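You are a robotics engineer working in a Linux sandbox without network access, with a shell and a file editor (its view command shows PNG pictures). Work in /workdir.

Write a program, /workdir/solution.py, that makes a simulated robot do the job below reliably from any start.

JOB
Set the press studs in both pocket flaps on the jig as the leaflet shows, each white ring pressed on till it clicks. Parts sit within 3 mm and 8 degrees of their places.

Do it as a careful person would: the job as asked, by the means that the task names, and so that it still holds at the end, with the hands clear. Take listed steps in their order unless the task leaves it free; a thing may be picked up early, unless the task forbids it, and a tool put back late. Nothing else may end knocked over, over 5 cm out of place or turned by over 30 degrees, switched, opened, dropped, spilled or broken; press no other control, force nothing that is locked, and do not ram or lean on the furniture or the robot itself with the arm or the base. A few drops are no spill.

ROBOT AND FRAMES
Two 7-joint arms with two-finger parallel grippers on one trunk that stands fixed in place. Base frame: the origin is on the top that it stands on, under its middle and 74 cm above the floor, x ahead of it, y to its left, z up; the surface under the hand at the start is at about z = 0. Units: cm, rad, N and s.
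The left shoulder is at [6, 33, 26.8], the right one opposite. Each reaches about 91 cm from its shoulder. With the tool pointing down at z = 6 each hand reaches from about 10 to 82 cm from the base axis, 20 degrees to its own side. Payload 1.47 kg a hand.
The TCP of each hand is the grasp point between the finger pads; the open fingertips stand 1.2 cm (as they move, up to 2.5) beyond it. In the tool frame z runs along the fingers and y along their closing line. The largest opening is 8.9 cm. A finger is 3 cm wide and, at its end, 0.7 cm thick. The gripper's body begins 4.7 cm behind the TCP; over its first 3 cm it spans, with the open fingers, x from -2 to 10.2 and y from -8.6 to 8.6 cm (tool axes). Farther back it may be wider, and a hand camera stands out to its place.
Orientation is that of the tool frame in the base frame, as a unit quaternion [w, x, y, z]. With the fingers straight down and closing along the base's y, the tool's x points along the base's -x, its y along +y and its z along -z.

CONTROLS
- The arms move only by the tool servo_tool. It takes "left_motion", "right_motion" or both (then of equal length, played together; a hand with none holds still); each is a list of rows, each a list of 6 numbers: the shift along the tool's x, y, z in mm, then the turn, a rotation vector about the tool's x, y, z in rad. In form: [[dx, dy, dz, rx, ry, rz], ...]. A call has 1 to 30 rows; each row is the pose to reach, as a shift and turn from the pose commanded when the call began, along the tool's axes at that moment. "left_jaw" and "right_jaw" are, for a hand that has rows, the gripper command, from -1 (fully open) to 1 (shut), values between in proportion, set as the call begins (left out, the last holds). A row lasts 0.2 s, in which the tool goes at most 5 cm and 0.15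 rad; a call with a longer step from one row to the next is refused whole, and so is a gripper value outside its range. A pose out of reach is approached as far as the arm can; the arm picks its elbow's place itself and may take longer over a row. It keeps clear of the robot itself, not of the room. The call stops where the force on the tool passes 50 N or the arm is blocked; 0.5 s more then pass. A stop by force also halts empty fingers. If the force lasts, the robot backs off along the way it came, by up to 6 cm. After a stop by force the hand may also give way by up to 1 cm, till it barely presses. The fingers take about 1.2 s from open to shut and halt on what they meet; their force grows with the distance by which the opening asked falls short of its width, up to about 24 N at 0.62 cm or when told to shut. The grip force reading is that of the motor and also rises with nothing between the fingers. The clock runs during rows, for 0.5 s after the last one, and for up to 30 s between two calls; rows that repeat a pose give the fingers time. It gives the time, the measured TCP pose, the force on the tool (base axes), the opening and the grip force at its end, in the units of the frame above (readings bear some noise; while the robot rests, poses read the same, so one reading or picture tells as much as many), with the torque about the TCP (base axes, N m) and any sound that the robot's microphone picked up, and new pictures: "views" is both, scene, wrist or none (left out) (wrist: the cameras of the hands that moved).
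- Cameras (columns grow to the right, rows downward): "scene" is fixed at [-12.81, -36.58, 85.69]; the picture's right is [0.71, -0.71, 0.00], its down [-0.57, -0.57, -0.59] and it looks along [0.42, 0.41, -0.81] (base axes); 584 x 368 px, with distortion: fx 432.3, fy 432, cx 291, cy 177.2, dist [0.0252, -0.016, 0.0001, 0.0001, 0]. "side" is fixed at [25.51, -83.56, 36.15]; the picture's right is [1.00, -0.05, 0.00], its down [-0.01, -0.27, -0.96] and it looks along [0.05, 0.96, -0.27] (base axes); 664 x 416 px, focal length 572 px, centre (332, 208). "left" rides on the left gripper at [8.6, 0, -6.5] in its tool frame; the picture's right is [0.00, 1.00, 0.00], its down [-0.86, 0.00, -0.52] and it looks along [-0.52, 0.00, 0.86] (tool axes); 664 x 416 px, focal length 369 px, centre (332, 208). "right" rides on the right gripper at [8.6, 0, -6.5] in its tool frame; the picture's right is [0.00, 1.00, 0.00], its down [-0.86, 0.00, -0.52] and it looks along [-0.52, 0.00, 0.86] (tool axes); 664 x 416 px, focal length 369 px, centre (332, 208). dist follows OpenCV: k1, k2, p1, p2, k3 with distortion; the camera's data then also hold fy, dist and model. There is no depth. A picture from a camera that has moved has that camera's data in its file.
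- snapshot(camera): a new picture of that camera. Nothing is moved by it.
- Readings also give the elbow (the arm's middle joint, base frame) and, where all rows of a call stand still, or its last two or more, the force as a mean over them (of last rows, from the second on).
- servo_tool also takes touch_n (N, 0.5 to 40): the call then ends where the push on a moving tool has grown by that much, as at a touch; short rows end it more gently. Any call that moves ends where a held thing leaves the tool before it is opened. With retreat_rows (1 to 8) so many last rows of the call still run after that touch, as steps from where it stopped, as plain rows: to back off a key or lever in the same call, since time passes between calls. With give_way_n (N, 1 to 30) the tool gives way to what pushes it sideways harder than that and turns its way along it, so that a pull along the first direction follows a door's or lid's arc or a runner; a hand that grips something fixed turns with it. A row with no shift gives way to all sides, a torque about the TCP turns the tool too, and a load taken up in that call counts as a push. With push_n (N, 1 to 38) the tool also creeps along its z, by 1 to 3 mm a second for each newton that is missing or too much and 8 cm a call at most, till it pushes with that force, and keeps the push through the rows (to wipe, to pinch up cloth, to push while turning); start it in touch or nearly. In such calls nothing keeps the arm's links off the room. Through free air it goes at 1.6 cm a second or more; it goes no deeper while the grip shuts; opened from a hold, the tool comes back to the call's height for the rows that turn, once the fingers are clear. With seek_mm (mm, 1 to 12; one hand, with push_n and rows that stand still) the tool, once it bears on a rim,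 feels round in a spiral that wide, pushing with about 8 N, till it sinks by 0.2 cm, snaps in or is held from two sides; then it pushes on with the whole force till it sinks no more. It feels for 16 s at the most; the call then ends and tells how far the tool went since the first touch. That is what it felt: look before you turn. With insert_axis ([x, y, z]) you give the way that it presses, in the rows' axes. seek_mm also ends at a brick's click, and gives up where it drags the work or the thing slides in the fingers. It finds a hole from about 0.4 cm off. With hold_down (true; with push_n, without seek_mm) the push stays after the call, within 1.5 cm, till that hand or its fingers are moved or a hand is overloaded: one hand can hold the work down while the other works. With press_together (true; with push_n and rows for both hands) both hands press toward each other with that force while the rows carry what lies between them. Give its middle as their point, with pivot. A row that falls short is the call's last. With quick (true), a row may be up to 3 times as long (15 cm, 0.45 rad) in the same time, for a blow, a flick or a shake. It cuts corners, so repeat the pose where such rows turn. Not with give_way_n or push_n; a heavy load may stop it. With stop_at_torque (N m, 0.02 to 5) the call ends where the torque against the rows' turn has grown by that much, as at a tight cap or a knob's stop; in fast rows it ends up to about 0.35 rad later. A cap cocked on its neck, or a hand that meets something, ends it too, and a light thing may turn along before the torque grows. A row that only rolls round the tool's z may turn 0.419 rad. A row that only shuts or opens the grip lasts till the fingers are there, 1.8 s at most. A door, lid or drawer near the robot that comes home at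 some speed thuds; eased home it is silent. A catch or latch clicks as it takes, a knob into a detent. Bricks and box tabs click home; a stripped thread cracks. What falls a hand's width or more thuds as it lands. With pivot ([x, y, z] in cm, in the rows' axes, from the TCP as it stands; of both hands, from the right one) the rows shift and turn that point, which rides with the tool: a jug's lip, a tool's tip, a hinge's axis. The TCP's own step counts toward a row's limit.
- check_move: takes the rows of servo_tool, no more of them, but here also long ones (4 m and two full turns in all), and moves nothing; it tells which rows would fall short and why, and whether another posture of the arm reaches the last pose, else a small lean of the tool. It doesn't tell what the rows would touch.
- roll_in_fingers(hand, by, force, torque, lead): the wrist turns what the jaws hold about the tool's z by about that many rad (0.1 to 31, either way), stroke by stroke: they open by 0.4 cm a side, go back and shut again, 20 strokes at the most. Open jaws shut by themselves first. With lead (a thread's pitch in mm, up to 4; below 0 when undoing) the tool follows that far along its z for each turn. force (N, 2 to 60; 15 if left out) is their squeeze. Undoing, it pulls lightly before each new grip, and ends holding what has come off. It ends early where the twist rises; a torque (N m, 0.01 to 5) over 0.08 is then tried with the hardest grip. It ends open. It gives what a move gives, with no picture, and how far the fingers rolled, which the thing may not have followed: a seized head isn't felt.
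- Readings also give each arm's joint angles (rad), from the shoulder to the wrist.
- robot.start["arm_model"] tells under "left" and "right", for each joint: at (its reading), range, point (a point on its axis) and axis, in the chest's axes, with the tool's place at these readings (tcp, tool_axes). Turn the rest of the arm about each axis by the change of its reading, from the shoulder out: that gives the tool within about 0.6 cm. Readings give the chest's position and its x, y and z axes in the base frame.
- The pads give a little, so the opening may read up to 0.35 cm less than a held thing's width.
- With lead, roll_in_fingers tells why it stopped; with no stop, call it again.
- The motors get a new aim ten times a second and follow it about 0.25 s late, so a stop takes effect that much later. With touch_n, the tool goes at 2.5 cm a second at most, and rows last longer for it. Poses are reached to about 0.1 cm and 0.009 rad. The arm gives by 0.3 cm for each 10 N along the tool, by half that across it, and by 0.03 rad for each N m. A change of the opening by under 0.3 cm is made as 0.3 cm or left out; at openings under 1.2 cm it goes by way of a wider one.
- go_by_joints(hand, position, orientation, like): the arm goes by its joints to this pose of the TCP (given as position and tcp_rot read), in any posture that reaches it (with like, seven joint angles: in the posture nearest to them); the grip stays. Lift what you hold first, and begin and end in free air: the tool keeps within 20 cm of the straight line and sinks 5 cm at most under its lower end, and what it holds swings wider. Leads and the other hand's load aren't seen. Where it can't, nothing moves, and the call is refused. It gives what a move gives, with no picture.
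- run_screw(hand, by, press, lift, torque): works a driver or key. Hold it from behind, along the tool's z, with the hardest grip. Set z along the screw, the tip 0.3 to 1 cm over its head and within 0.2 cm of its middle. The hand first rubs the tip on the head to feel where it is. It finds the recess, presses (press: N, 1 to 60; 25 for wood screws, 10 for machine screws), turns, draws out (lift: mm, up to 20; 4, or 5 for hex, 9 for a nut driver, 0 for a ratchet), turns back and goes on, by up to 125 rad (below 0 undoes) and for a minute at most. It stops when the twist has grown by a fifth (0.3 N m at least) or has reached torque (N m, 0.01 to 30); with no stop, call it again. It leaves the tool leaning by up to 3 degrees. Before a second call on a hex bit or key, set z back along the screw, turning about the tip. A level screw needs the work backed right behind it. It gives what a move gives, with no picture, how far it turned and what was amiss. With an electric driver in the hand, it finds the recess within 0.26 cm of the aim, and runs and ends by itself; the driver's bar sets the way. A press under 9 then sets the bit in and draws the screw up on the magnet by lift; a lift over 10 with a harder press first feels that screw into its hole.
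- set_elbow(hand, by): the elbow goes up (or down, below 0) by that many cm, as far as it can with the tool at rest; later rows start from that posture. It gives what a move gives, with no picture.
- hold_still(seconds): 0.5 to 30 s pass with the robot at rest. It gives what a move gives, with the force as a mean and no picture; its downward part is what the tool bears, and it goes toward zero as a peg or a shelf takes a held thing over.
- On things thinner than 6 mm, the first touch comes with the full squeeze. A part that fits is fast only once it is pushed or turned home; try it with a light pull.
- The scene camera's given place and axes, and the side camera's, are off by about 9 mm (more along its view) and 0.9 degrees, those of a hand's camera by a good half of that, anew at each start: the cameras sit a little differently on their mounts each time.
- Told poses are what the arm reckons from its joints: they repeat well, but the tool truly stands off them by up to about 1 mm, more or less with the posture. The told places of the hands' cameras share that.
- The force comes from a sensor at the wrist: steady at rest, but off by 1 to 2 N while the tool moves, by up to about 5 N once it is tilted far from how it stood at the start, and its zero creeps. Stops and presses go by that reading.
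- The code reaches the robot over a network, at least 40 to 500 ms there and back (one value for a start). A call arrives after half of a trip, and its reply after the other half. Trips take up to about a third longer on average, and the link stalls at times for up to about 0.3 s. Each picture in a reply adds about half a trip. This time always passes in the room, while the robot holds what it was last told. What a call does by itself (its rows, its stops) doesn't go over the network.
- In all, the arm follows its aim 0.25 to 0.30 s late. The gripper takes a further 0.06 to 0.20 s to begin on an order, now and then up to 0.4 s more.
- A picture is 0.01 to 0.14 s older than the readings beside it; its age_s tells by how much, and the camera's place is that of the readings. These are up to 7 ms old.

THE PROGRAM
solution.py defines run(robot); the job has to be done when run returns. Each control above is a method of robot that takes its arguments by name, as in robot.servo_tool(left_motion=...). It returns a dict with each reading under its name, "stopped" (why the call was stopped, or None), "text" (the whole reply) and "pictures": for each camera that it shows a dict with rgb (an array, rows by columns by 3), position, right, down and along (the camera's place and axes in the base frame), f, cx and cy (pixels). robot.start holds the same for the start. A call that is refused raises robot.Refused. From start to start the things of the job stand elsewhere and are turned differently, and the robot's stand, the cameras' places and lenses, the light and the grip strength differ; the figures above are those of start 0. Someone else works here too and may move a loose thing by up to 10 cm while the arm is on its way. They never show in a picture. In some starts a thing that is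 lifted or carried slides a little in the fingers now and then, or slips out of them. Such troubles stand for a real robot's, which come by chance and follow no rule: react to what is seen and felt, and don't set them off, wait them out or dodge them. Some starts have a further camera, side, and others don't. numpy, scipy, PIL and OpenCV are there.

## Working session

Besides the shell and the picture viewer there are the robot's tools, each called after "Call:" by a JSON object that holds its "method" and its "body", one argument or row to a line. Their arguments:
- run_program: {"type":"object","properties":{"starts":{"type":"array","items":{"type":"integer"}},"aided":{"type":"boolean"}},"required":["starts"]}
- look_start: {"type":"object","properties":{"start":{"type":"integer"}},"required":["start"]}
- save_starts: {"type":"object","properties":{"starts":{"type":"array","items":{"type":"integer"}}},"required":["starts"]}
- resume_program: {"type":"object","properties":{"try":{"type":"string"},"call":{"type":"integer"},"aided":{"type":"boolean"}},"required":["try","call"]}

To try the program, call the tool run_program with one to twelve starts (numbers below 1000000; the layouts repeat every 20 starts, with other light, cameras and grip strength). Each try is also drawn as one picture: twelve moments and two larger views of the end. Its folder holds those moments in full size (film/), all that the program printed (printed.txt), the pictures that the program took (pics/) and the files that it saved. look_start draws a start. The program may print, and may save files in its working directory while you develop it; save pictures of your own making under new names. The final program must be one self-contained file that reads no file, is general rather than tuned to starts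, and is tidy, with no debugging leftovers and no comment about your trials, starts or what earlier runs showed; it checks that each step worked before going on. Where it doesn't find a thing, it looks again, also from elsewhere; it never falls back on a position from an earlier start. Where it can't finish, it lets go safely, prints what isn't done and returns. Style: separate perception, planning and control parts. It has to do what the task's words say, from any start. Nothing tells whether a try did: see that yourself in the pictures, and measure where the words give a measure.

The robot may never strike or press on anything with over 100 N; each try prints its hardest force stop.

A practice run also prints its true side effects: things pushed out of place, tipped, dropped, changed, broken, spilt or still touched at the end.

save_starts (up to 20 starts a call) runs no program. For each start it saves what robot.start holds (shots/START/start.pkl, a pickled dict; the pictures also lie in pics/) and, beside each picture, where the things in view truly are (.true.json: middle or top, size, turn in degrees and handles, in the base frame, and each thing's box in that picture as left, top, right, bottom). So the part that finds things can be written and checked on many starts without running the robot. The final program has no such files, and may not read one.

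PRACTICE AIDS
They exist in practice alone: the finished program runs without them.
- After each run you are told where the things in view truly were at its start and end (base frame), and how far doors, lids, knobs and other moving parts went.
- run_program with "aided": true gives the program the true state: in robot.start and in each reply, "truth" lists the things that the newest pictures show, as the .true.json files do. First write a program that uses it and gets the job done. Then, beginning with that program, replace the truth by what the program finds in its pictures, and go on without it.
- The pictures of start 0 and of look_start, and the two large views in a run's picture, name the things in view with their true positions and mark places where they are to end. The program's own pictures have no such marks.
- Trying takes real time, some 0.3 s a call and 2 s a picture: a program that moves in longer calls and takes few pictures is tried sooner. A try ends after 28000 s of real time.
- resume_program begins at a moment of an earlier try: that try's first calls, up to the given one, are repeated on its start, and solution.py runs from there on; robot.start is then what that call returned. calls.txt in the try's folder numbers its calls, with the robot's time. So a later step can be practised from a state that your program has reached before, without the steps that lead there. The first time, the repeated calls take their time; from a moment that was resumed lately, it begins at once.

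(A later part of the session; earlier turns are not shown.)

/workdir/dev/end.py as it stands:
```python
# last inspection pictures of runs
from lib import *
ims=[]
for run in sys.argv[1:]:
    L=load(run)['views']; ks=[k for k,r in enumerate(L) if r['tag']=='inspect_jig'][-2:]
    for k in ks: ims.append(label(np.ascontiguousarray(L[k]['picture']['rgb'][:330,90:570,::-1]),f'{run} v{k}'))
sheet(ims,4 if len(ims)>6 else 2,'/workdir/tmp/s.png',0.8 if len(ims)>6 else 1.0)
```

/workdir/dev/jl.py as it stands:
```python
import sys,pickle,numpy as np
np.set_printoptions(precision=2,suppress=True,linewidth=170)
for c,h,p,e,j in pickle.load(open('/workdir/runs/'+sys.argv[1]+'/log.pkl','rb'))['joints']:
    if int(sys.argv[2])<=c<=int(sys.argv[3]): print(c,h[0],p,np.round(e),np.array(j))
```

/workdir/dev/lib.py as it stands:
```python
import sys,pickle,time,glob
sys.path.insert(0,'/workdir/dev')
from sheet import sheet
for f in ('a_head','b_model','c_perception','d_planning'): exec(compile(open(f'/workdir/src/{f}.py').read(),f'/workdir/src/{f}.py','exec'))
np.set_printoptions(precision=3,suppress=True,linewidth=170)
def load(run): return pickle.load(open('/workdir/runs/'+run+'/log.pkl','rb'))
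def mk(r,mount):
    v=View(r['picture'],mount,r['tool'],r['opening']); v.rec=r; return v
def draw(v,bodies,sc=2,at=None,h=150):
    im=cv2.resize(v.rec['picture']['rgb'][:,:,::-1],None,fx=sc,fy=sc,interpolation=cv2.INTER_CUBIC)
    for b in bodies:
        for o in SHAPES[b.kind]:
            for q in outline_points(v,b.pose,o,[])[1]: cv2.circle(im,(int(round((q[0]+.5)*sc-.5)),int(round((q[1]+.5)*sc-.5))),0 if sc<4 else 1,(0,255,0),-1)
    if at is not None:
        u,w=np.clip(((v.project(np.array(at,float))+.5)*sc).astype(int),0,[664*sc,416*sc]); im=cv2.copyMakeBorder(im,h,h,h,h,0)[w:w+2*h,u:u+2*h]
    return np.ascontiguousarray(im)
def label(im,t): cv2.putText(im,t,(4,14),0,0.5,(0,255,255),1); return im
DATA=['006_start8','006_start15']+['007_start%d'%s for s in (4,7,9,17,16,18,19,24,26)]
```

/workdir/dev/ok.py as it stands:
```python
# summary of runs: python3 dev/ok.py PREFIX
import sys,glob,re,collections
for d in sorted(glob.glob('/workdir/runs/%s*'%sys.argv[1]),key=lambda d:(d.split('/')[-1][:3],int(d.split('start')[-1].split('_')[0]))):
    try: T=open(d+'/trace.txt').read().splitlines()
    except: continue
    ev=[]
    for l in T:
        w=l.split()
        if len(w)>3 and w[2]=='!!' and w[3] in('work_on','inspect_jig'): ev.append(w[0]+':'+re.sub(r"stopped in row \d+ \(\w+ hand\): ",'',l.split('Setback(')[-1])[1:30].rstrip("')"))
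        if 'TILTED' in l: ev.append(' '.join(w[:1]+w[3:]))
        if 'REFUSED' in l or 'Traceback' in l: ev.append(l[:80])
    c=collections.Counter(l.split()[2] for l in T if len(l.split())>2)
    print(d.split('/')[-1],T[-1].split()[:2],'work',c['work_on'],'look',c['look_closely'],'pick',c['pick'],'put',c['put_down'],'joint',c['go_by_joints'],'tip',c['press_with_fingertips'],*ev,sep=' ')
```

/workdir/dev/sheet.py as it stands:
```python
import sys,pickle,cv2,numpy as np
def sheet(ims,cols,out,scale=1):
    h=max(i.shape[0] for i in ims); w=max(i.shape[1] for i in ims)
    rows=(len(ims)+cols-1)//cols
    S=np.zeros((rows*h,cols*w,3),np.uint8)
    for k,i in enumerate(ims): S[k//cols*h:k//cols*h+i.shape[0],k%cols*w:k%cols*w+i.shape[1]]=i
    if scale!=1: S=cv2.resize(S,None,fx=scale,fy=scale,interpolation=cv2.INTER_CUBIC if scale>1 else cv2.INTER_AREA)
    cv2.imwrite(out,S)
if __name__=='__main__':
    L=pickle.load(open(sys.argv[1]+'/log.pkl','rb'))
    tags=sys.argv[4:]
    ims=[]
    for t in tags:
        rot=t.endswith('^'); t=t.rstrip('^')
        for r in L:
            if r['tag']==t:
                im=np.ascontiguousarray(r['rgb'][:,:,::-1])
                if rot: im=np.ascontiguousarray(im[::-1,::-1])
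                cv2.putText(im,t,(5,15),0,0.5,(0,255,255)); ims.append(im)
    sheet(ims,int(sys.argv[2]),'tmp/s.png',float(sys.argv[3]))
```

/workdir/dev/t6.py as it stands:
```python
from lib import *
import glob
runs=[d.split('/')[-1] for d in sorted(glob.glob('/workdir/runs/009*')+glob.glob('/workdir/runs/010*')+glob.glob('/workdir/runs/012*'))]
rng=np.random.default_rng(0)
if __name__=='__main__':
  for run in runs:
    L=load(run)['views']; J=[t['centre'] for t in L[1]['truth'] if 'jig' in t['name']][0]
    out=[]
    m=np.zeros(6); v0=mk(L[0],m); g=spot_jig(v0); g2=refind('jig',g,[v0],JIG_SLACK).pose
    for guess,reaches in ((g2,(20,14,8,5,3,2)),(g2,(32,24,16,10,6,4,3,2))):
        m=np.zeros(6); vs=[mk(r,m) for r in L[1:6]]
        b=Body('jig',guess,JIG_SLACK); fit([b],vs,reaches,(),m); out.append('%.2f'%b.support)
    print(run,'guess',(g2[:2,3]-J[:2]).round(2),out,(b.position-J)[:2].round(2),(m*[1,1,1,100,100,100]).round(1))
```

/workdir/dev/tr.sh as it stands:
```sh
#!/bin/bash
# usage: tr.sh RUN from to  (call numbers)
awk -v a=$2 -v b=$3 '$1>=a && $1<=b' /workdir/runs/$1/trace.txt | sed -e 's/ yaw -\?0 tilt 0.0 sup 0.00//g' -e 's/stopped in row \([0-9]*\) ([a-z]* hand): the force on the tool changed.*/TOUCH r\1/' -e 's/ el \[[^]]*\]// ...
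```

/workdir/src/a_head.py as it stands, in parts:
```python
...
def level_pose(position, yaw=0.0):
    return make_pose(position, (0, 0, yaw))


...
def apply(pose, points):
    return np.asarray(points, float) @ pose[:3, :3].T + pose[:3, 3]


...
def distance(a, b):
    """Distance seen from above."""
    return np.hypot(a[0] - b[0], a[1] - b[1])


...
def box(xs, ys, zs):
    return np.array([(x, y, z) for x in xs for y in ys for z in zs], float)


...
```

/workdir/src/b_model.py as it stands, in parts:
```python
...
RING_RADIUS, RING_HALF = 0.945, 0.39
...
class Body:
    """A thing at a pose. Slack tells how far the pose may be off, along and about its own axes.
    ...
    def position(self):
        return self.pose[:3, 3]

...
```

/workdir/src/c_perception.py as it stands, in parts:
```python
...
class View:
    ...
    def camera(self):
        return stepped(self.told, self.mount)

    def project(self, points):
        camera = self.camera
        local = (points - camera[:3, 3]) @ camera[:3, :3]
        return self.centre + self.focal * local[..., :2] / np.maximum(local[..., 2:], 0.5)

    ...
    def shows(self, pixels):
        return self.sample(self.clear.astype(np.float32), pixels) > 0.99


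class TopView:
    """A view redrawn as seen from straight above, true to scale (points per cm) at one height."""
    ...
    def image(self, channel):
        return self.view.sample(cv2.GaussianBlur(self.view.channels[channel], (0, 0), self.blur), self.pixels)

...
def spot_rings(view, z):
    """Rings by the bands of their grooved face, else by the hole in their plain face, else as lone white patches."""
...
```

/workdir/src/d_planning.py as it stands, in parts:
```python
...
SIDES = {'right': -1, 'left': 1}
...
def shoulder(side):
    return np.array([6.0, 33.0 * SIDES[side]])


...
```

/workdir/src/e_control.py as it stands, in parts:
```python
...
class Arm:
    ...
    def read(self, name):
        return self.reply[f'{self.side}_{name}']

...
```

Call:
{"method": "run_program", "body": {
  "starts": [14,22,32,39,20,23],
  "aided": true
}}

```text
start 14: the program ran to its end; ended at 662 s after 436 calls; force stops 0; side effects: none; picture: runs/016_start14/film.png
truly, at the start (base frame, cm): sewn pocket flap middle [37.2, 14.5, 2.4], turned -87.0 degrees; sewn pocket flap middle [37.2, -23.5, 2.4], turned -93.0 degrees; stud cap middle [24.6, 24.4, 1.6], turned -172.0 degrees; stud cap middle [12.8, -2.8, 0.7], turned 101.0 degrees; stud cap middle [29.4, 11.1, 1.6], turned 109.0 degrees; stud cap middle [40.2, 0.6, 1.6], turned -132.0 degrees; stud ring middle [20.7, -20.0, 1.9], turned -90.0 degrees; stud ring middle [20.7, -26.0, 1.9], turned -90.0 degrees; stud ring middle [26.7, -20.0, 1.9], turned -90.0 degrees; stud ring middle [26.7, -26.0, 1.9], turned -90.0 degrees; press stud leaflet middle [59.0, -5.6, 13.3], turned -89.0 degrees; press stud board middle [31.2, -4.5, 1.2], turned -90.0 degrees; stud jig middle [26.2,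 -4.5, 2.5], turned -90.0 degrees
truly, at the end (base frame, cm): sewn pocket flap middle [30.8, -4.5, 3.8], turned -90.0 degrees; sewn pocket flap middle [22.3, -4.6, 3.8], turned -90.0 degrees; stud cap middle [21.1, -1.3, 4.0], turned -122.0 degrees; stud cap middle [21.1, -7.7, 4.0], turned -78.0 degrees; stud cap middle [29.5, -7.7, 4.0], turned 141.0 degrees; stud cap middle [29.5, -1.3, 4.0], turned -73.0 degrees; stud ring middle [21.1, -1.3, 4.3], turned -94.0 degrees; stud ring middle [21.1, -7.7, 4.3], turned -86.0 degrees; stud ring middle [29.5, -1.3, 4.3], turned -95.0 degrees; stud ring middle [29.5, -7.7, 4.3], turned -83.0 degrees; stud jig middle [26.2, -4.5, 2.5], turned -90.0 degrees; press stud board middle [31.2, -4.5, 1.2], turned -90.0 degrees; press stud leaflet middle [59.0, -5.6, 13.3], turned -89.0 degrees
Trying again: DROP flap
Trying again: DROP flap
Trying again: DROP ring
Trying again: the jig was not seen clearly
All four press studs are set.

start 22: the program ran to its end; ended at 1408 s after 881 calls; force stops 0; side effects: none; picture: runs/016_start22/film.png
truly, at the start (base frame, cm): sewn pocket flap middle [42.2, 19.5, 2.4], turned -87.0 degrees; sewn pocket flap middle [42.2, -18.5, 2.4], turned -93.0 degrees; stud cap middle [18.5, -0.7, 0.7], turned -18.0 degrees; stud cap middle [28.6, 27.6, 1.6], turned -31.0 degrees; stud cap middle [49.3, 17.0, 1.6], turned 178.0 degrees; stud cap middle [49.3, 10.3, 1.6], turned 168.0 degrees; stud ring middle [25.7, -15.0, 1.9], turned -90.0 degrees; stud ring middle [25.7, -21.0, 1.9], turned -90.0 degrees; stud ring middle [31.7, -15.0, 1.9], turned -90.0 degrees; stud ring middle [31.7, -21.0, 1.9], turned -90.0 degrees; press stud leaflet middle [63.5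, 1.5, 13.3], turned -90.0 degrees; press stud board middle [36.2, 0.5, 1.2], turned -90.0 degrees; stud jig middle [31.2, 0.5, 2.5], turned -90.0 degrees
truly, at the end (base frame, cm): sewn pocket flap middle [35.6, 0.5, 3.8], turned -90.0 degrees; sewn pocket flap middle [27.1, 0.5, 3.8], turned -90.0 degrees; stud cap middle [25.9, -2.7, 4.0], turned 132.0 degrees; stud cap middle [25.9, 3.7, 4.0], turned 10.0 degrees; stud cap middle [34.4, -2.7, 4.0], turned -131.0 degrees; stud cap middle [34.4, 3.8, 4.0], turned -133.0 degrees; stud ring middle [32.7, -6.7, 3.3], turned 112.0 degrees; stud ring middle [25.9, 3.7, 4.3], turned -95.0 degrees; stud ring middle [34.4, 3.8, 4.3], turned -107.0 degrees; stud ring middle [34.4, -2.7, 4.3], turned -94.0 degrees; press stud leaflet middle [63.5, 1.5, 13.3], turned -90.0 degrees; press stud board middle [36.2, 0.5, 1.2], turned -90.0 degrees; stud jig middle [31.2, 0.5, 2.5], turned -90.0 degrees
Trying again: DROP flap
Trying again: DROP flap
Trying again: DROP ring
Trying again: DROP ring
Trying again: DROP ring
Trying again: no ring could be taken
Trying again: no ring could be taken
Trying again: no ring could be taken
Trying again: no ring could be taken
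Trying again: no ring could be taken
Trying again: no ring could be taken
Trying again: no ring could be taken
Trying again: no ring could be taken
Trying again: no ring could be taken
Trying again: no ring could be taken
Not done: the near right ring

start 32: the program ran to its end; ended at 882 s after 568 calls; force stops 0; side effects: none; picture: runs/016_start32/film.png
truly, at the start (base frame, cm): sewn pocket flap middle [42.2, 19.5, 2.4], turned -87.0 degrees; sewn pocket flap middle [42.2, -18.5, 2.4], turned -93.0 degrees; stud cap middle [17.0, 1.0, 0.7], turned -26.0 degrees; stud cap middle [21.5, 13.5, 1.6], turned 137.0 degrees; stud cap middle [48.4, 9.9, 1.6], turned 89.0 degrees; stud cap middle [44.6, 1.2, 1.6], turned -95.0 degrees; stud ring middle [25.7, -15.0, 1.9], turned -90.0 degrees; stud ring middle [25.7, -21.0, 1.9], turned -90.0 degrees; stud ring middle [31.7, -15.0, 1.9], turned -90.0 degrees; stud ring middle [31.7, -21.0, 1.9], turned -90.0 degrees; stud jig middle [31.2, 0.5, 2.5], turned -90.0 degrees; press stud board middle [36.2, 0.5, 1.2], turned -90.0 degrees; press stud leaflet middle [64.8, 1.0, 13.3], turned -91.0 degrees
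truly, at the end (base frame, cm): sewn pocket flap middle [27.2, 0.6, 3.8], turned -90.0 degrees; sewn pocket flap middle [35.7, 0.6, 3.8], turned -90.0 degrees; stud cap middle [26.0, 3.8, 4.0], turned 44.0 degrees; stud cap middle [26.0, -2.6, 4.0], turned 175.0 degrees; stud cap middle [34.5, -2.6, 4.0], turned 142.0 degrees; stud cap middle [34.5, 3.8, 4.0], turned -28.0 degrees; stud ring middle [26.0, -2.6, 4.3], turned 14.0 degrees; stud ring middle [26.0, 3.8, 4.3], turned -94.0 degrees; stud ring middle [34.5, 3.8, 4.3], turned -136.0 degrees; stud ring middle [34.5, -2.6, 4.3], turned 118.0 degrees; stud jig middle [31.2, 0.5, 2.5], turned -90.0 degrees; press stud board middle [36.2, 0.5, 1.2], turned -90.0 degrees; press stud leaflet middle [64.8, 1.0, 13.3], turned -91.0 degrees
Trying again: DROP flap
Trying again: DROP flap
Trying again: DROP ring
Trying again: DROP ring
Trying again: DROP ring
Trying again: a pose was out of reach
All four press studs are set.

start 39: the program ran to its end; ended at 588 s after 342 calls; force stops 0; side effects: none; picture: runs/016_start39/film.png
truly, at the start (base frame, cm): sewn pocket flap middle [42.2, 19.5, 2.4], turned -87.0 degrees; sewn pocket flap middle [42.2, -18.5, 2.4], turned -93.0 degrees; stud cap middle [17.9, 15.5, 0.7], turned -108.0 degrees; stud cap middle [25.1, 12.4, 1.6], turned 100.0 degrees; stud cap middle [31.7, 22.0, 2.4], turned -90.0 degrees; stud cap middle [36.4, 20.3, 1.6], turned -86.0 degrees; stud ring middle [25.7, -15.0, 1.9], turned -90.0 degrees; stud ring middle [25.7, -21.0, 1.9], turned -90.0 degrees; stud ring middle [31.7, -15.0, 1.9], turned -90.0 degrees; stud ring middle [31.7, -21.0, 1.9], turned -90.0 degrees; press stud leaflet middle [64.4,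 -2.0, 13.3], turned -91.0 degrees; press stud board middle [36.2, 0.5, 1.2], turned -90.0 degrees; stud jig middle [31.2, 0.5, 2.5], turned -90.0 degrees
truly, at the end (base frame, cm): sewn pocket flap middle [27.2, 0.4, 3.8], turned -90.0 degrees; sewn pocket flap middle [35.6, 0.5, 3.8], turned -90.0 degrees; stud cap middle [26.0, -2.7, 4.0], turned -30.0 degrees; stud cap middle [34.4, 3.7, 4.0], turned 136.0 degrees; stud cap middle [26.0, 3.7, 4.0], turned -51.0 degrees; stud cap middle [34.4, -2.7, 4.0], turned -25.0 degrees; stud ring middle [34.4, -2.7, 4.3], turned -93.0 degrees; stud ring middle [26.0, -2.7, 4.3], turned -94.0 degrees; stud ring middle [34.4, 3.7, 4.3], turned -135.0 degrees; stud ring middle [26.0, 3.7, 4.3], turned -93.0 degrees; stud jig middle [31.2, 0.5, 2.5], turned -90.0 degrees; press stud board middle [36.2, 0.5, 1.2], turned -90.0 degrees; press stud leaflet middle [64.4, -2.0, 13.3], turned -91.0 degrees
Trying again: DROP ring
Trying again: DROP ring
Trying again: DROP ring
All four press studs are set.

start 20: the program ran to its end; ended at 1261 s after 799 calls; force stops 0; side effects: none; picture: runs/016_start20/film.png
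truly, at the start (base frame, cm): sewn pocket flap middle [37.2, 14.5, 2.4], turned -87.0 degrees; sewn pocket flap middle [37.2, -23.5, 2.4], turned -93.0 degrees; stud cap middle [19.3, 22.8, 1.6], turned 38.0 degrees; stud cap middle [11.2, -12.9, 0.7], turned 34.0 degrees; stud cap middle [26.7, 17.0, 2.4], turned -90.0 degrees; stud cap middle [43.7, 13.9, 1.6], turned 101.0 degrees; stud ring middle [20.7, -20.0, 1.9], turned -90.0 degrees; stud ring middle [20.7, -26.0, 1.9], turned -90.0 degrees; stud ring middle [26.7, -20.0, 1.9], turned -90.0 degrees; stud ring middle [26.7, -26.0, 1.9], turned -90.0 degrees; stud jig middle [26.2, -4.5, 2.5], turned -90.0 degrees; press stud board middle [31.2, -4.5, 1.2], turned -90.0 degrees; press stud leaflet middle [58.9, -5.2, 13.3], turned -91.0 degrees
truly, at the end (base frame, cm): sewn pocket flap middle [22.2, -4.6, 3.8], turned -90.0 degrees; sewn pocket flap middle [30.6, -4.5, 3.8], turned -90.0 degrees; stud cap middle [21.0, -1.3, 4.0], turned -152.0 degrees; stud cap middle [21.0, -7.7, 4.0], turned -115.0 degrees; stud cap middle [29.4, -1.3, 4.0], turned -51.0 degrees; stud cap middle [29.4, -7.7, 4.0], turned 153.0 degrees; stud ring middle [19.8, -13.9, 1.9], turned 6.0 degrees; stud ring middle [21.0, -1.3, 4.3], turned -86.0 degrees; stud ring middle [29.4, -1.3, 4.3], turned -93.0 degrees; stud ring middle [29.4, -7.7, 4.3], turned -90.0 degrees; press stud leaflet middle [58.9, -5.2, 13.3], turned -91.0 degrees; press stud board middle [31.2, -4.5, 1.2], turned -90.0 degrees; stud jig middle [26.2, -4.5, 2.5], turned -90.0 degrees
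Trying again: DROP flap
Trying again: DROP flap
Trying again: DROP ring
Trying again: DROP ring
Trying again: DROP ring
Trying again: stopped in row 11 (left hand): the arm was blocked (forearm on something outside); the commanded pose is now the measured one
Trying again: no ring could be taken
Trying again: no ring could be taken
Trying again: no ring could be taken
Trying again: no ring could be taken
Trying again: no ring could be taken
Trying again: no ring could be taken
Trying again: no ring could be taken
Trying again: no ring could be taken
Trying again: no ring could be taken
Not done: the near right ring

start 23: the program ran to its end; ended at 1474 s after 852 calls; force stops 0; side effects: none; picture: runs/016_start23/film.png
truly, at the start (base frame, cm): sewn pocket flap middle [37.2, 14.5, 2.4], turned -87.0 degrees; sewn pocket flap middle [37.2, -23.5, 2.4], turned -93.0 degrees; stud cap middle [17.7, 16.0, 1.6], turned -172.0 degrees; stud cap middle [25.0, 17.5, 1.6], turned 23.0 degrees; stud cap middle [43.6, -6.1, 1.6], turned -19.0 degrees; stud cap middle [38.8, 1.9, 1.6], turned 1.0 degrees; stud ring middle [20.7, -20.0, 1.9], turned -90.0 degrees; stud ring middle [20.7, -26.0, 1.9], turned -90.0 degrees; stud ring middle [26.7, -20.0, 1.9], turned -90.0 degrees; stud ring middle [26.7, -26.0, 1.9], turned -90.0 degrees; press stud leaflet middle [59.1, -3.1, 13.3], turned -90.0 degrees; press stud board middle [31.2, -4.5, 1.2], turned -90.0 degrees; stud jig middle [26.2, -4.5, 2.5], turned -90.0 degrees
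truly, at the end (base frame, cm): sewn pocket flap middle [22.2, -4.5, 3.8], turned -90.0 degrees; sewn pocket flap middle [30.7, -4.4, 3.8], turned -90.0 degrees; stud cap middle [21.0, -7.7, 4.0], turned -122.0 degrees; stud cap middle [21.0, -1.2, 4.0], turned -156.0 degrees; stud cap middle [29.5, -7.7, 4.0], turned 45.0 degrees; stud cap middle [29.5, -1.3, 4.0], turned 109.0 degrees; stud ring middle [29.5, -7.7, 4.3], turned -97.0 degrees; stud ring middle [21.0, -1.2, 4.3], turned -87.0 degrees; stud ring middle [29.5, -1.3, 4.3], turned -101.0 degrees; stud ring middle [26.6, -11.5, 2.7], turned -81.0 degrees; press stud leaflet middle [59.1, -3.1, 13.3], turned -90.0 degrees; press stud board middle [31.2, -4.5, 1.2], turned -90.0 degrees; stud jig middle [26.2, -4.5, 2.5], turned -90.0 degrees
Trying again: DROP flap
Trying again: DROP flap
Trying again: DROP ring
Trying again: DROP ring
Trying again: DROP ring
Trying again: no ring could be taken
Trying again: no ring could be taken
Trying again: no ring could be taken
Trying again: no ring could be taken
Trying again: no ring could be taken
Trying again: no ring could be taken
Trying again: no ring could be taken
Trying again: no ring could be taken
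Trying again: no ring could be taken
Trying again: no ring could be taken
Not done: the near right ring
```

```bash
cd /workdir; sed -i 's/reaches,(),m)/reaches,m)/' dev/t6.py; python3 dev/ok.py 016 | sed 's/\( [0-9]*:no ring could be taken\)\{2,\}/ ...stuck/'; cd dev; python3 end.py 016_start22 016_start20 016_start23
```

```text
016_start14 ['435', '658'] work 15 look 15 pick 14 put 1 joint 6 tip 0 157:DROP flap 166 flap [22.7, -4.7, 4.6] 6 182:DROP flap 312:DROP ring 366:the jig was not seen clearly
016_start20 ['799', '1260'] work 25 look 21 pick 15 put 1 joint 15 tip 0 162:DROP flap 186:DROP flap 196 flap [26.8, 1.9, 4.1] 24 359:DROP ring 384:DROP ring 393 ring [19.8, -13.9, 1.9] 90 407:DROP ring 460:the arm was blocked (forearm  ...stuck
016_start22 ['881', '1408'] work 25 look 35 pick 15 put 1 joint 13 tip 0 146:DROP flap 155 flap [38.0, -10.9, 2.8] 22 169:DROP flap 178 flap [27.6, 0.2, 4.6] 7 270:DROP ring 301:DROP ring 310 ring [32.7, -6.7, 3.3] 90 324:DROP ring ...stuck
016_start23 ['852', '1473'] work 25 look 29 pick 15 put 1 joint 19 tip 0 157:DROP flap 208:DROP flap 217 flap [31.1, -4.9, 4.6] 6 284:DROP ring 349:DROP ring 410:DROP ring ...stuck
016_start32 ['567', '879'] work 16 look 21 pick 21 put 6 joint 7 tip 0 174:DROP flap 183 flap [37.0, -1.8, 4.5] 6 214:DROP flap 264:DROP ring 273 ring [34.5, 3.0, 4.7] 36 335:DROP ring 344 ring [30.9, -9.5, 1.9] 90 358:DROP ring 367 ring [33.4, -7.6, 2.7] 180 388 ring [33.9, -11.9, 1.9] 90 526:a pose was out of reach
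016_start39 ['341', '584'] work 13 look 12 pick 12 put 0 joint 3 tip 1 195:DROP ring 204 ring [34.4, 2.9, 4.7] 31 217:DROP ring 227 ring [34.6, 3.1, 4.7] 35 240:DROP ring
```

View /workdir/tmp/s.png

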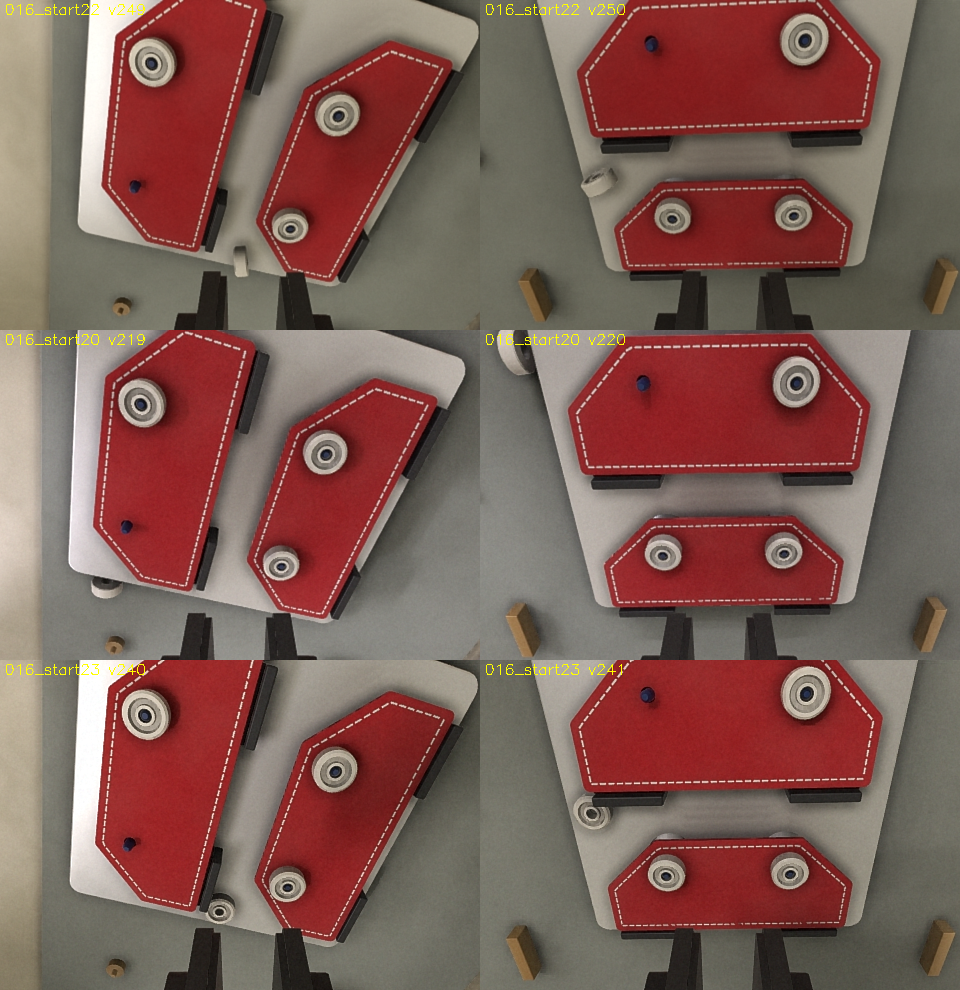

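```bash
cd /workdir; dev/tr.sh 016_start23 412 470 170 | grep -vE "refind \[v[0-9]* v|fit|state" | head -30; echo; dev/tr.sh 016_start20 440 462 220 | grep -vE "refind \[v[0-9]* v|fit|state" | head -20; echo;  dev/tr.sh 016_start14 355 372 200 | grep -E "fit|!!|go_by"; echo; dev/tr.sh 016_start32 505 527 200 | tail -18
```

```text
416 707 work_on the near left ring
416 707 fetch ring
419 711 spot_loose v110 -> [<ring [ 20.82 -26. 1.89]> <ring [ 26.71 -11.42 2.69]>]
419 711 take <ring [ 26.71 -11.42 2.69]>
419 711 use right
419 711 look_closely <ring [ 26.71 -11.42 2.69]>
425 719 -> False
425 719 take <ring [ 20.82 -26. 1.89]>
425 719 use left
427 724 go_by_joints right [38.01, -27.01, 50.03] F [-0.1, -0.3, -0.1] w 2.97 0.1 [ 0.3 -0.3 -0.1 1.6 -0. 1.9 -1.9] None 
428 727 go_by_joints left [26.22, -4.43, 21.98] F [0.8, 1.0, 0.6] w 1.57 0.2 [ 1. -0.1 0. 2.2 0. 1.1 -1.1] None 
433 734 look_closely <ring [ 20.82 -26. 1.89]>
440 748 -> <ring [ 20.62 -25.92 1.84] yaw -0 tilt 0.0 sup 0.98>
441 748 pick <ring [ 20.62 -25.92 1.84] yaw -0 tilt 0.0 sup 0.98> <grasp [ 20.62 -25.92 4.17] y-160 l-0 open 3.0 cost 0.0>
443 751 truth [('ring', [20.7, -26.0, 1.9], 0, array([0.05, 0.12, 7.14]))]
443 751 refind [v117] <ring [ 20.6 -25.93 1.84] yaw -0 tilt 0.0 sup 0.94> step [-0.02 -0. -0. 0. 0. 0. ]
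445 757 servo_tool left [20.66, -25.92, 4.21] F [0.4, 0.4, 0.4] w 1.88 25.8 None 
446 759 -> True
446 759 grip [-0.07 0. 2.37] axis [ 0. 0. -1.]
446 759 -> True
446 759 carry_over the near left ring -2.79
448 762 truth [('ring', [21.0, -1.2, 6.6], 1, array([-0.02, 0.01, 2.34]))]
448 762 refind [v118] <ring [20.92 -1.15 6.63] yaw -160 tilt 3.5 sup 0.75> step [ 0.02 -0.07 0.06 0. 0.06 0. ]
448 762 -> v118
448 762 grip [-0.08 -0.07 2.31] axis [-0.06 -0. -1. ]
448 762 refind [v118] <prong [20.86 -1.15 3.55] yaw 0 tilt 0.0 sup 0.87> step [-0.06 0.05 0. 0. 0. -0. ]
448 762 lower_to [20.97 -1.19 6.59] y-160 l-0 1.40 0.20
450 768 servo_tool left [20.98, -1.25, 6.7] F [0.8, 0.8, 1.1] w 1.88 25.8 TOUCH r17
450 768 -> 0.11
451 770 servo_tool left [21.03, -1.36, 6.42] F [-2.5, 5.6, 17.8] w 1.85 26.2 None snap

442 707 go_by_joints left [26.48, -3.14, 15.03] F [-0.2, 0.2, 0.2] w 1.56 0.1 [ 1.1 -0.1 -0. 2.4 -0. 0.9 -0.8] None 
445 712 work_on the near right ring
445 712 fetch ring
448 715 spot_loose v114 -> []
451 718 spot_loose v115 -> []
454 724 spot_loose v116 -> [<cap [18.05 -2.68 2.55]>]
457 728 spot_loose v117 -> []
458 728 check: left hand would fall short: row 10 (row 10: the arm is stretched; short by 1.4 cm and 0.157 rad; no clear posture reaches the last pose from here; it 
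460 733 servo_tool left [17.0, 10.81, 25.88] F [-0.2, -0.1, 0.8] w 1.56 0.1 stopped in row 11 (left hand): the arm was blocked (forearm on something outside); the commanded pose is now t 
460 733 !! fetch Setback('stopped in row 11 (left hand): the arm was blocked (forearm on something outside); the commanded pose is now the measured one')
460 733 !! work_on Setback('stopped in row 11 (left hand): the arm was blocked (forearm on something outside); the commanded pose is now the measured one')
460 733 inspect_jig 

355 531 go_by_joints left [26.07, -4.46, 22.01] F [0.1, 0.0, -0.3] w 8.87 0.1 [ 1. -0.1 0. 2.2 0. 1.1 -1.1] None 
366 548 fit [v92 v93 v94 v95 v96] [<jig [25.11 -4.29 0. ] yaw -2 tilt 0.0 sup 0.11> <flap [22.31 -4.52 3.74] yaw 0 tilt 0.0 sup 0.77> <flap [30.82 -4.61 3.74] yaw -0 tilt 0.0 sup 0.73>]
366 548 !! use Setback('the jig was not seen clearly')
366 548 !! take Setback('the jig was not seen clearly')
366 548 !! fetch Setback('the jig was not seen clearly')
366 548 !! work_on Setback('the jig was not seen clearly')

509 788 let_go 
510 789 servo_tool right [41.51, -9.98, 3.58] F [0.6, -0.8, 0.2] w 2.76 0.0 None 
511 791 -> <ring [42.68 -8.96 1.29]>
511 791 take <ring [42.68 -8.96 1.29]>
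511 791 use right
511 791 look_closely <ring [42.68 -8.96 1.29]>
518 800 -> <ring [42.37 -9.23 1.18] yaw -0 tilt 0.0 sup 0.87>
519 800 pick <ring [42.37 -9.23 1.18] yaw -0 tilt 0.0 sup 0.87> <grasp [42.37 -9.23 3.51] y170 l-0 open 3.0 cost 0.0>
522 804 truth [('ring', [42.4, -9.3, 1.3], 0, array([0.05, 0.17, 7.75]))]
522 804 refind [v126] <ring [42.36 -9.2 1.18] yaw -0 tilt 0.0 sup 0.89> step [-0.01 0.03 -0. 0. 0. 0. ]
524 809 servo_tool right [42.39, -9.26, 3.49] F [0.4, -0.7, 0.1] w 1.88 27.5 None 
525 811 -> True
525 811 grip [-0.05 0. 2.31] axis [ 0. 0. -1.]
525 811 -> True
525 811 carry_over the near right ring 2.97
526 814 !! carry_over Setback('a pose was out of reach')
526 814 !! work_on Setback('a pose was out of reach')
526 814 put_down 
```

```bash
cd /workdir; python3 dev/jl.py 016_start20 454 461; python3 dev/jl.py 016_start32 523 527; ls runs/016_start20/film | head -20; grep -n "^460\|^459\|^ *460" runs/016_start20/calls.txt | cut -c1-200; cd dev; python3 - <<'E'
from lib import *
L=load('016_start23')['views']; ims=[]; c=np.array([26.6,-11.5,2.7])
for k in (110,111,112):
    v=mk(L[k],L[k]['mount']); print([s.position for s in spot_rings(v,2.69)]); ims.append(draw(v,[Body('ring',level_pose(c))],3,c,150))
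L=load('016_start20')['views']
for k in (117,): ims.append(cv2.resize(L[k]['picture']['rgb'][:,:,::-1],(480,300)))
sheet(ims[:3],3,'/workdir/tmp/s.png',1)
E
```

```text
456 l [34.68, -2.41, 25.92] [-9. 28. 52.] [-0.05 -0.65  0.96  2.49  0.59  0.58 -0.03]
460 l [17.0, 10.81, 25.88] [-20.  46.  30.] [ 0.57 -1.62  0.57  2.96  0.61  1.23 -0.04]
523 r [42.39, -9.26, 3.49] [16. -7. 37.] [-1.75 -1.15  1.83  1.87 -1.92 -1.22  2.96]
524 r [42.39, -9.26, 3.49] [16. -7. 37.] [-1.75 -1.15  1.83  1.87 -1.92 -1.22  2.96]
525 r [42.37, -9.24, 9.04] [15. -8. 40.] [-1.72 -1.09  1.74  1.83 -2.02 -1.3   3.  ]
526 r [29.9, -3.33, 9.01] [ 2. -4. 32.] [-1.26 -1.41  1.47  2.13 -1.77 -1.57  3.06]
00_0s.png
01_36s.png
02_90s.png
03_132s.png
04_188s.png
05_302s.png
06_417s.png
07_642s.png
08_754s.png
09_880s.png
10_1088s.png
11_1261s.png
459:459 729.0 s check_move
460:460 732.6 s servo_tool
[array([ 21.214, -25.457,   2.69 ]), array([29.214, -7.791,  2.69 ]), array([29.131, -1.124,  2.69 ]), array([ 26.714, -11.457,   2.69 ])]
[array([30.952, -7.246,  2.69 ]), array([30.869, -0.079,  2.69 ])]
[array([30.462, -8.032,  2.69 ]), array([30.462, -0.865,  2.69 ])]
```

View /workdir/tmp/s.png

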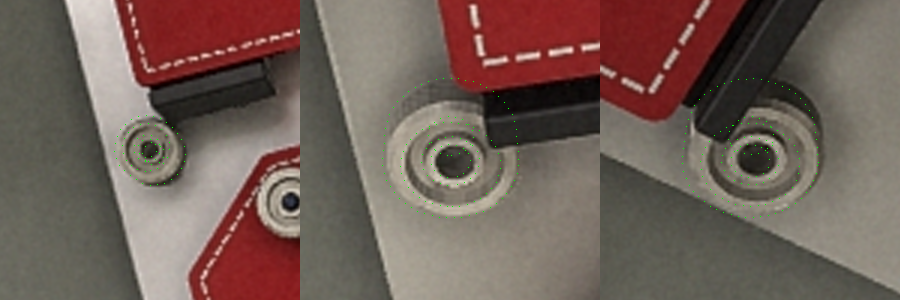

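View /workdir/runs/016_start20/film.png

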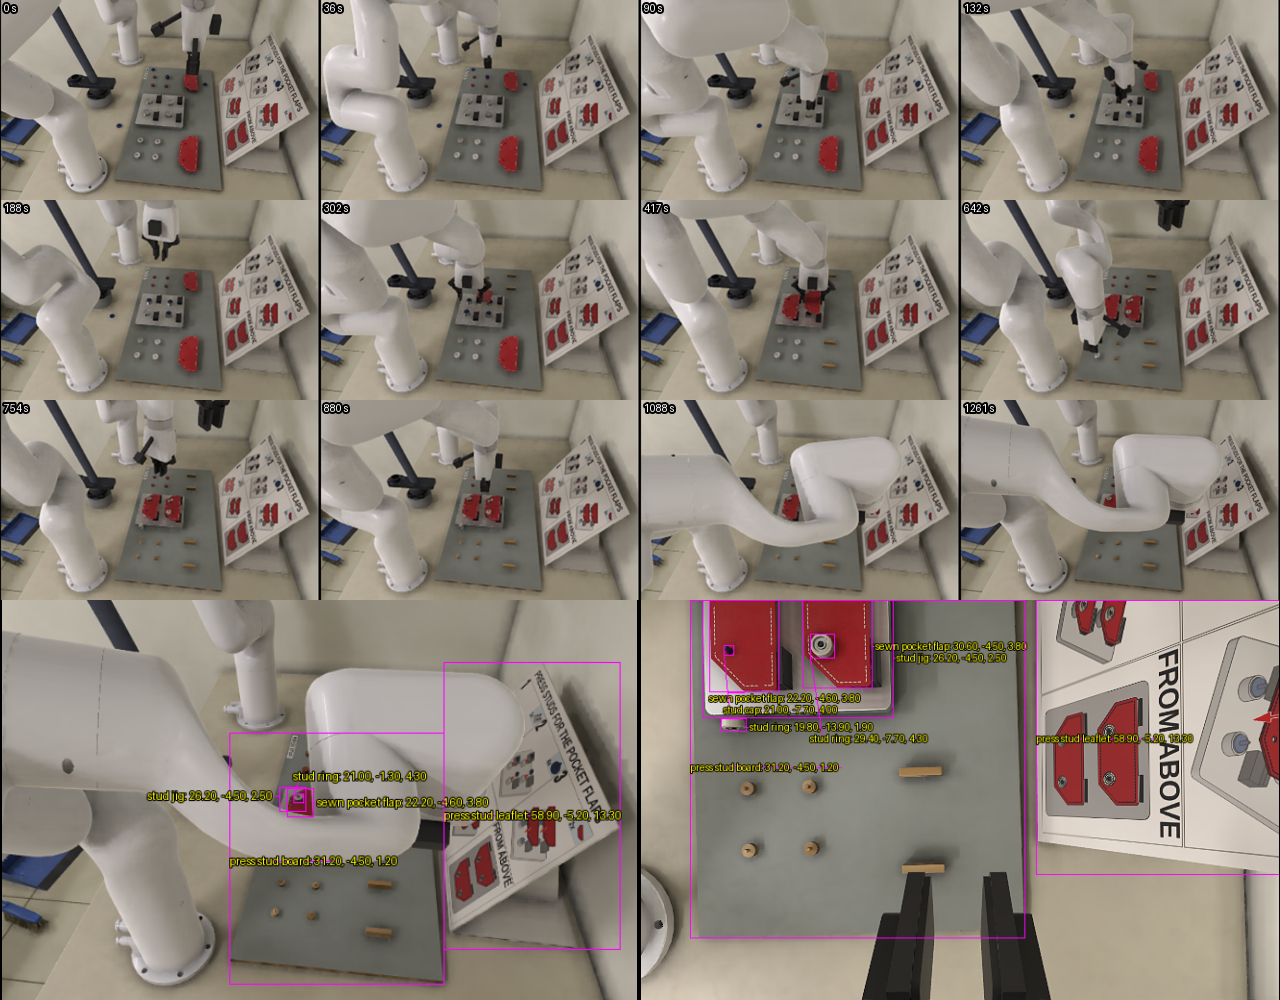

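```bash
cd /workdir/dev; cat > t15.py <<'E'
from lib import *
import os,collections
def bars(view,z):
    top=TopView(view,z+RING_HALF,12); white=np.where(top.shown,top.image('white'),np.float32(np.nan))
    white=np.nan_to_num(white,nan=1.0)
    yaws=np.radians(np.arange(0,180,15)); S=[]
    for yaw in yaws:
        def mean(xs,ys):
            k=top.draw([apply(level_pose((0,0,0),yaw),box(xs,ys,(0,)))],20); return cv2.filter2D(white,-1,k/k.sum())
        inner=np.minimum(mean((-.2,.2),(0,.65)),mean((-.2,.2),(-.65,0)))
        outer=[mean((s*.58,s*.75),(-.6,.6)) for s in(1,-1)]+[mean((-.2,.2),(s*1.2,s*1.4)) for s in (1,-1)]
        S.append(inner/np.maximum(np.max(outer,axis=0),0.5)*(inner>0.9))
    S=np.array(S); score=S.max(0)*cv2.erode(top.shown.astype(np.uint8),np.ones((25,25),np.uint8))
    peaks=(score==cv2.dilate(score,np.ones((25,25),np.uint8)))&(score>1.03)
    return [Body('ring',level_pose(p,y),support=s) for p,s,y in zip(top.points[peaks],score[peaks],yaws[S.argmax(0)[peaks]])]
ims=[]; F=[]; t0=time.time(); n=0
for run in sys.argv[1:]:
    L=load(run)['views']; ks=[k for k,r in enumerate(L) if r['tag'] in('fetch','run','')]; seen=set(); row=[]
    bx=max(b[1][0,3] for r in L for b in r.get('bodies',[]) if b[0] in('cap','flap') and r['tag']=='inspect_jig' and b[2]>.6)-3.2 if run[:3]!='015' else 31
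    for k in ks:
        r=L[k]; T=[t for t in r['truth'] if t['name'].endswith('ring')]; E=[t for t in T if 60<t['tilt']<120]
        key=(r['side'],*r['tool'][:2,3].round(),len(E))
        if key in seen: continue
        seen.add(key); v=mk(r,r['mount']); S=bars(v,1.3); n+=1
        sc=v.focal/(v.camera[2,3]-1.3); px=lambda t:v.project(np.array(t['centre'])+[0,0,.9*(t in E)])
        for t in E:
            if v.shows(px(t)+box((-15,15),(-15,15),(0,))[:,:2]).all():
                m=[s.support for s in S if np.linalg.norm(v.project(s.position)-px(t))<.7*sc]; row.append('%.2f@%d'%(max(m+[0]),np.degrees(np.arctan2(distance(t['centre'],v.camera[:3,3]),28))))
        for s in S:
            if s.position[0]<bx+21 and min(distance(s.position,shoulder(q)) for q in SIDES)>10 and distance(s.position,(0,0))>9 and min([np.linalg.norm(v.project(s.position)-px(t)) for t in T]+[999])>1.3*sc:
                F.append((s.support,label(draw(v,[],2,s.position,40),'%.2f'%s.support)))
    print(run,*row)
F.sort(key=lambda f:-f[0]); print(n,len(F),(time.time()-t0)/n,np.histogram([f[0] for f in F],[1.03,1.06,1.1,1.15,1.2,9])[0])
sheet([f[1] for f in F[:60]],15,'/workdir/tmp/s.png',1)
E
python3 t15.py 015_start2 015_start7 016_start22 016_start20 016_start32 016_start23 012_start5 012_start11 012_start17
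```

```text
015_start2 1.60@27 1.76@12 1.65@20 1.71@21
015_start7 1.52@32 1.62@36 1.71@4 1.62@21 1.66@20
016_start22 0.00@20 1.07@20 1.43@24 1.40@41 1.51@19 1.31@30 1.47@24 1.28@30
016_start20 1.85@17 1.55@36 1.59@27 1.86@41 2.06@7 1.59@39 1.59@33 1.85@18 2.09@8 1.54@39 1.84@18
016_start32 1.69@27 1.73@27 1.82@23 1.79@21 1.71@42
016_start23
012_start5
012_start11
012_start17
115 1364 1.1833093062691067 [373 275 139 113 464]
```

View /workdir/tmp/s.png

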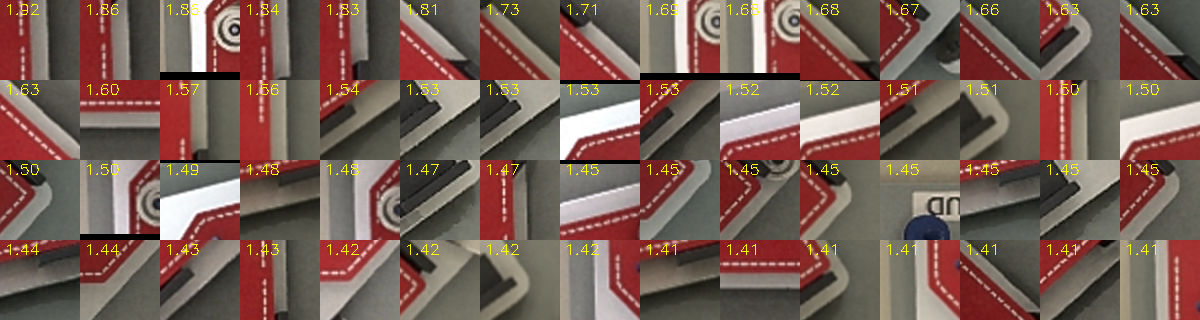

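```bash
cd /workdir/dev; python3 - <<'E'
s=open('t15.py').read()
a=s.index('def bars'); b=s.index('ims=[]')
s=s[:a]+'''def bars(view,z):
    top=TopView(view,z+RING_HALF,12); white=cv2.GaussianBlur(np.where(top.shown,top.image('white'),np.float32(9)),(0,0),0.7)
    yaws=np.radians(np.arange(0,180,15)); S=[]
    for yaw in yaws:
        def line(pts):
            k=np.zeros((41,41),np.uint8); cv2.polylines(k,[np.round(apply(level_pose((0,0,0),yaw),[(x,y,0) for x,y in pts])[:,:2]*12+20).astype(np.int32)],True,1); return k
        inner=cv2.erode(white,line([(-.12,-.55),(-.12,.55),(.12,.55),(.12,-.55)]))
        outer=cv2.dilate(white,line([(-.72,-1.3),(-.72,1.3),(.72,1.3),(.72,-1.3)]))
        S.append(inner/np.maximum(outer,0.8))
    S=np.array(S); score=S.max(0)*top.shown*(white<5)
    peaks=(score==cv2.dilate(score,np.ones((25,25),np.uint8)))&(score>1.0)
    return [Body('ring',level_pose(p,y),support=s) for p,s,y in zip(top.points[peaks],score[peaks],yaws[S.argmax(0)[peaks]])]
'''+s[b:]
open('t15.py','w').write(s.replace('[1.03,1.06','[1,1.03,1.06'))
E
python3 t15.py 015_start2 015_start7 016_start22 016_start20 016_start32 016_start23 012_start5 012_start11 012_start17
```

```text
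015_start2 1.44@27 1.61@12 1.41@20 1.52@21
015_start7 1.41@32 1.47@36 1.53@4 1.47@21 1.49@20
016_start22 0.00@20 0.00@20 1.29@24 1.14@41 1.35@19 1.12@30 1.30@24 1.09@30
016_start20 1.50@17 1.20@36 1.22@27 1.40@41 1.56@7 1.21@39 1.25@33 1.51@18 1.51@8 1.21@39 1.49@18
016_start32 1.45@27 1.42@27 1.61@23 1.48@21 1.40@42
016_start23
012_start5
012_start11
012_start17
115 225 0.15388888898103134 [222   3   0   0   0   0]
```

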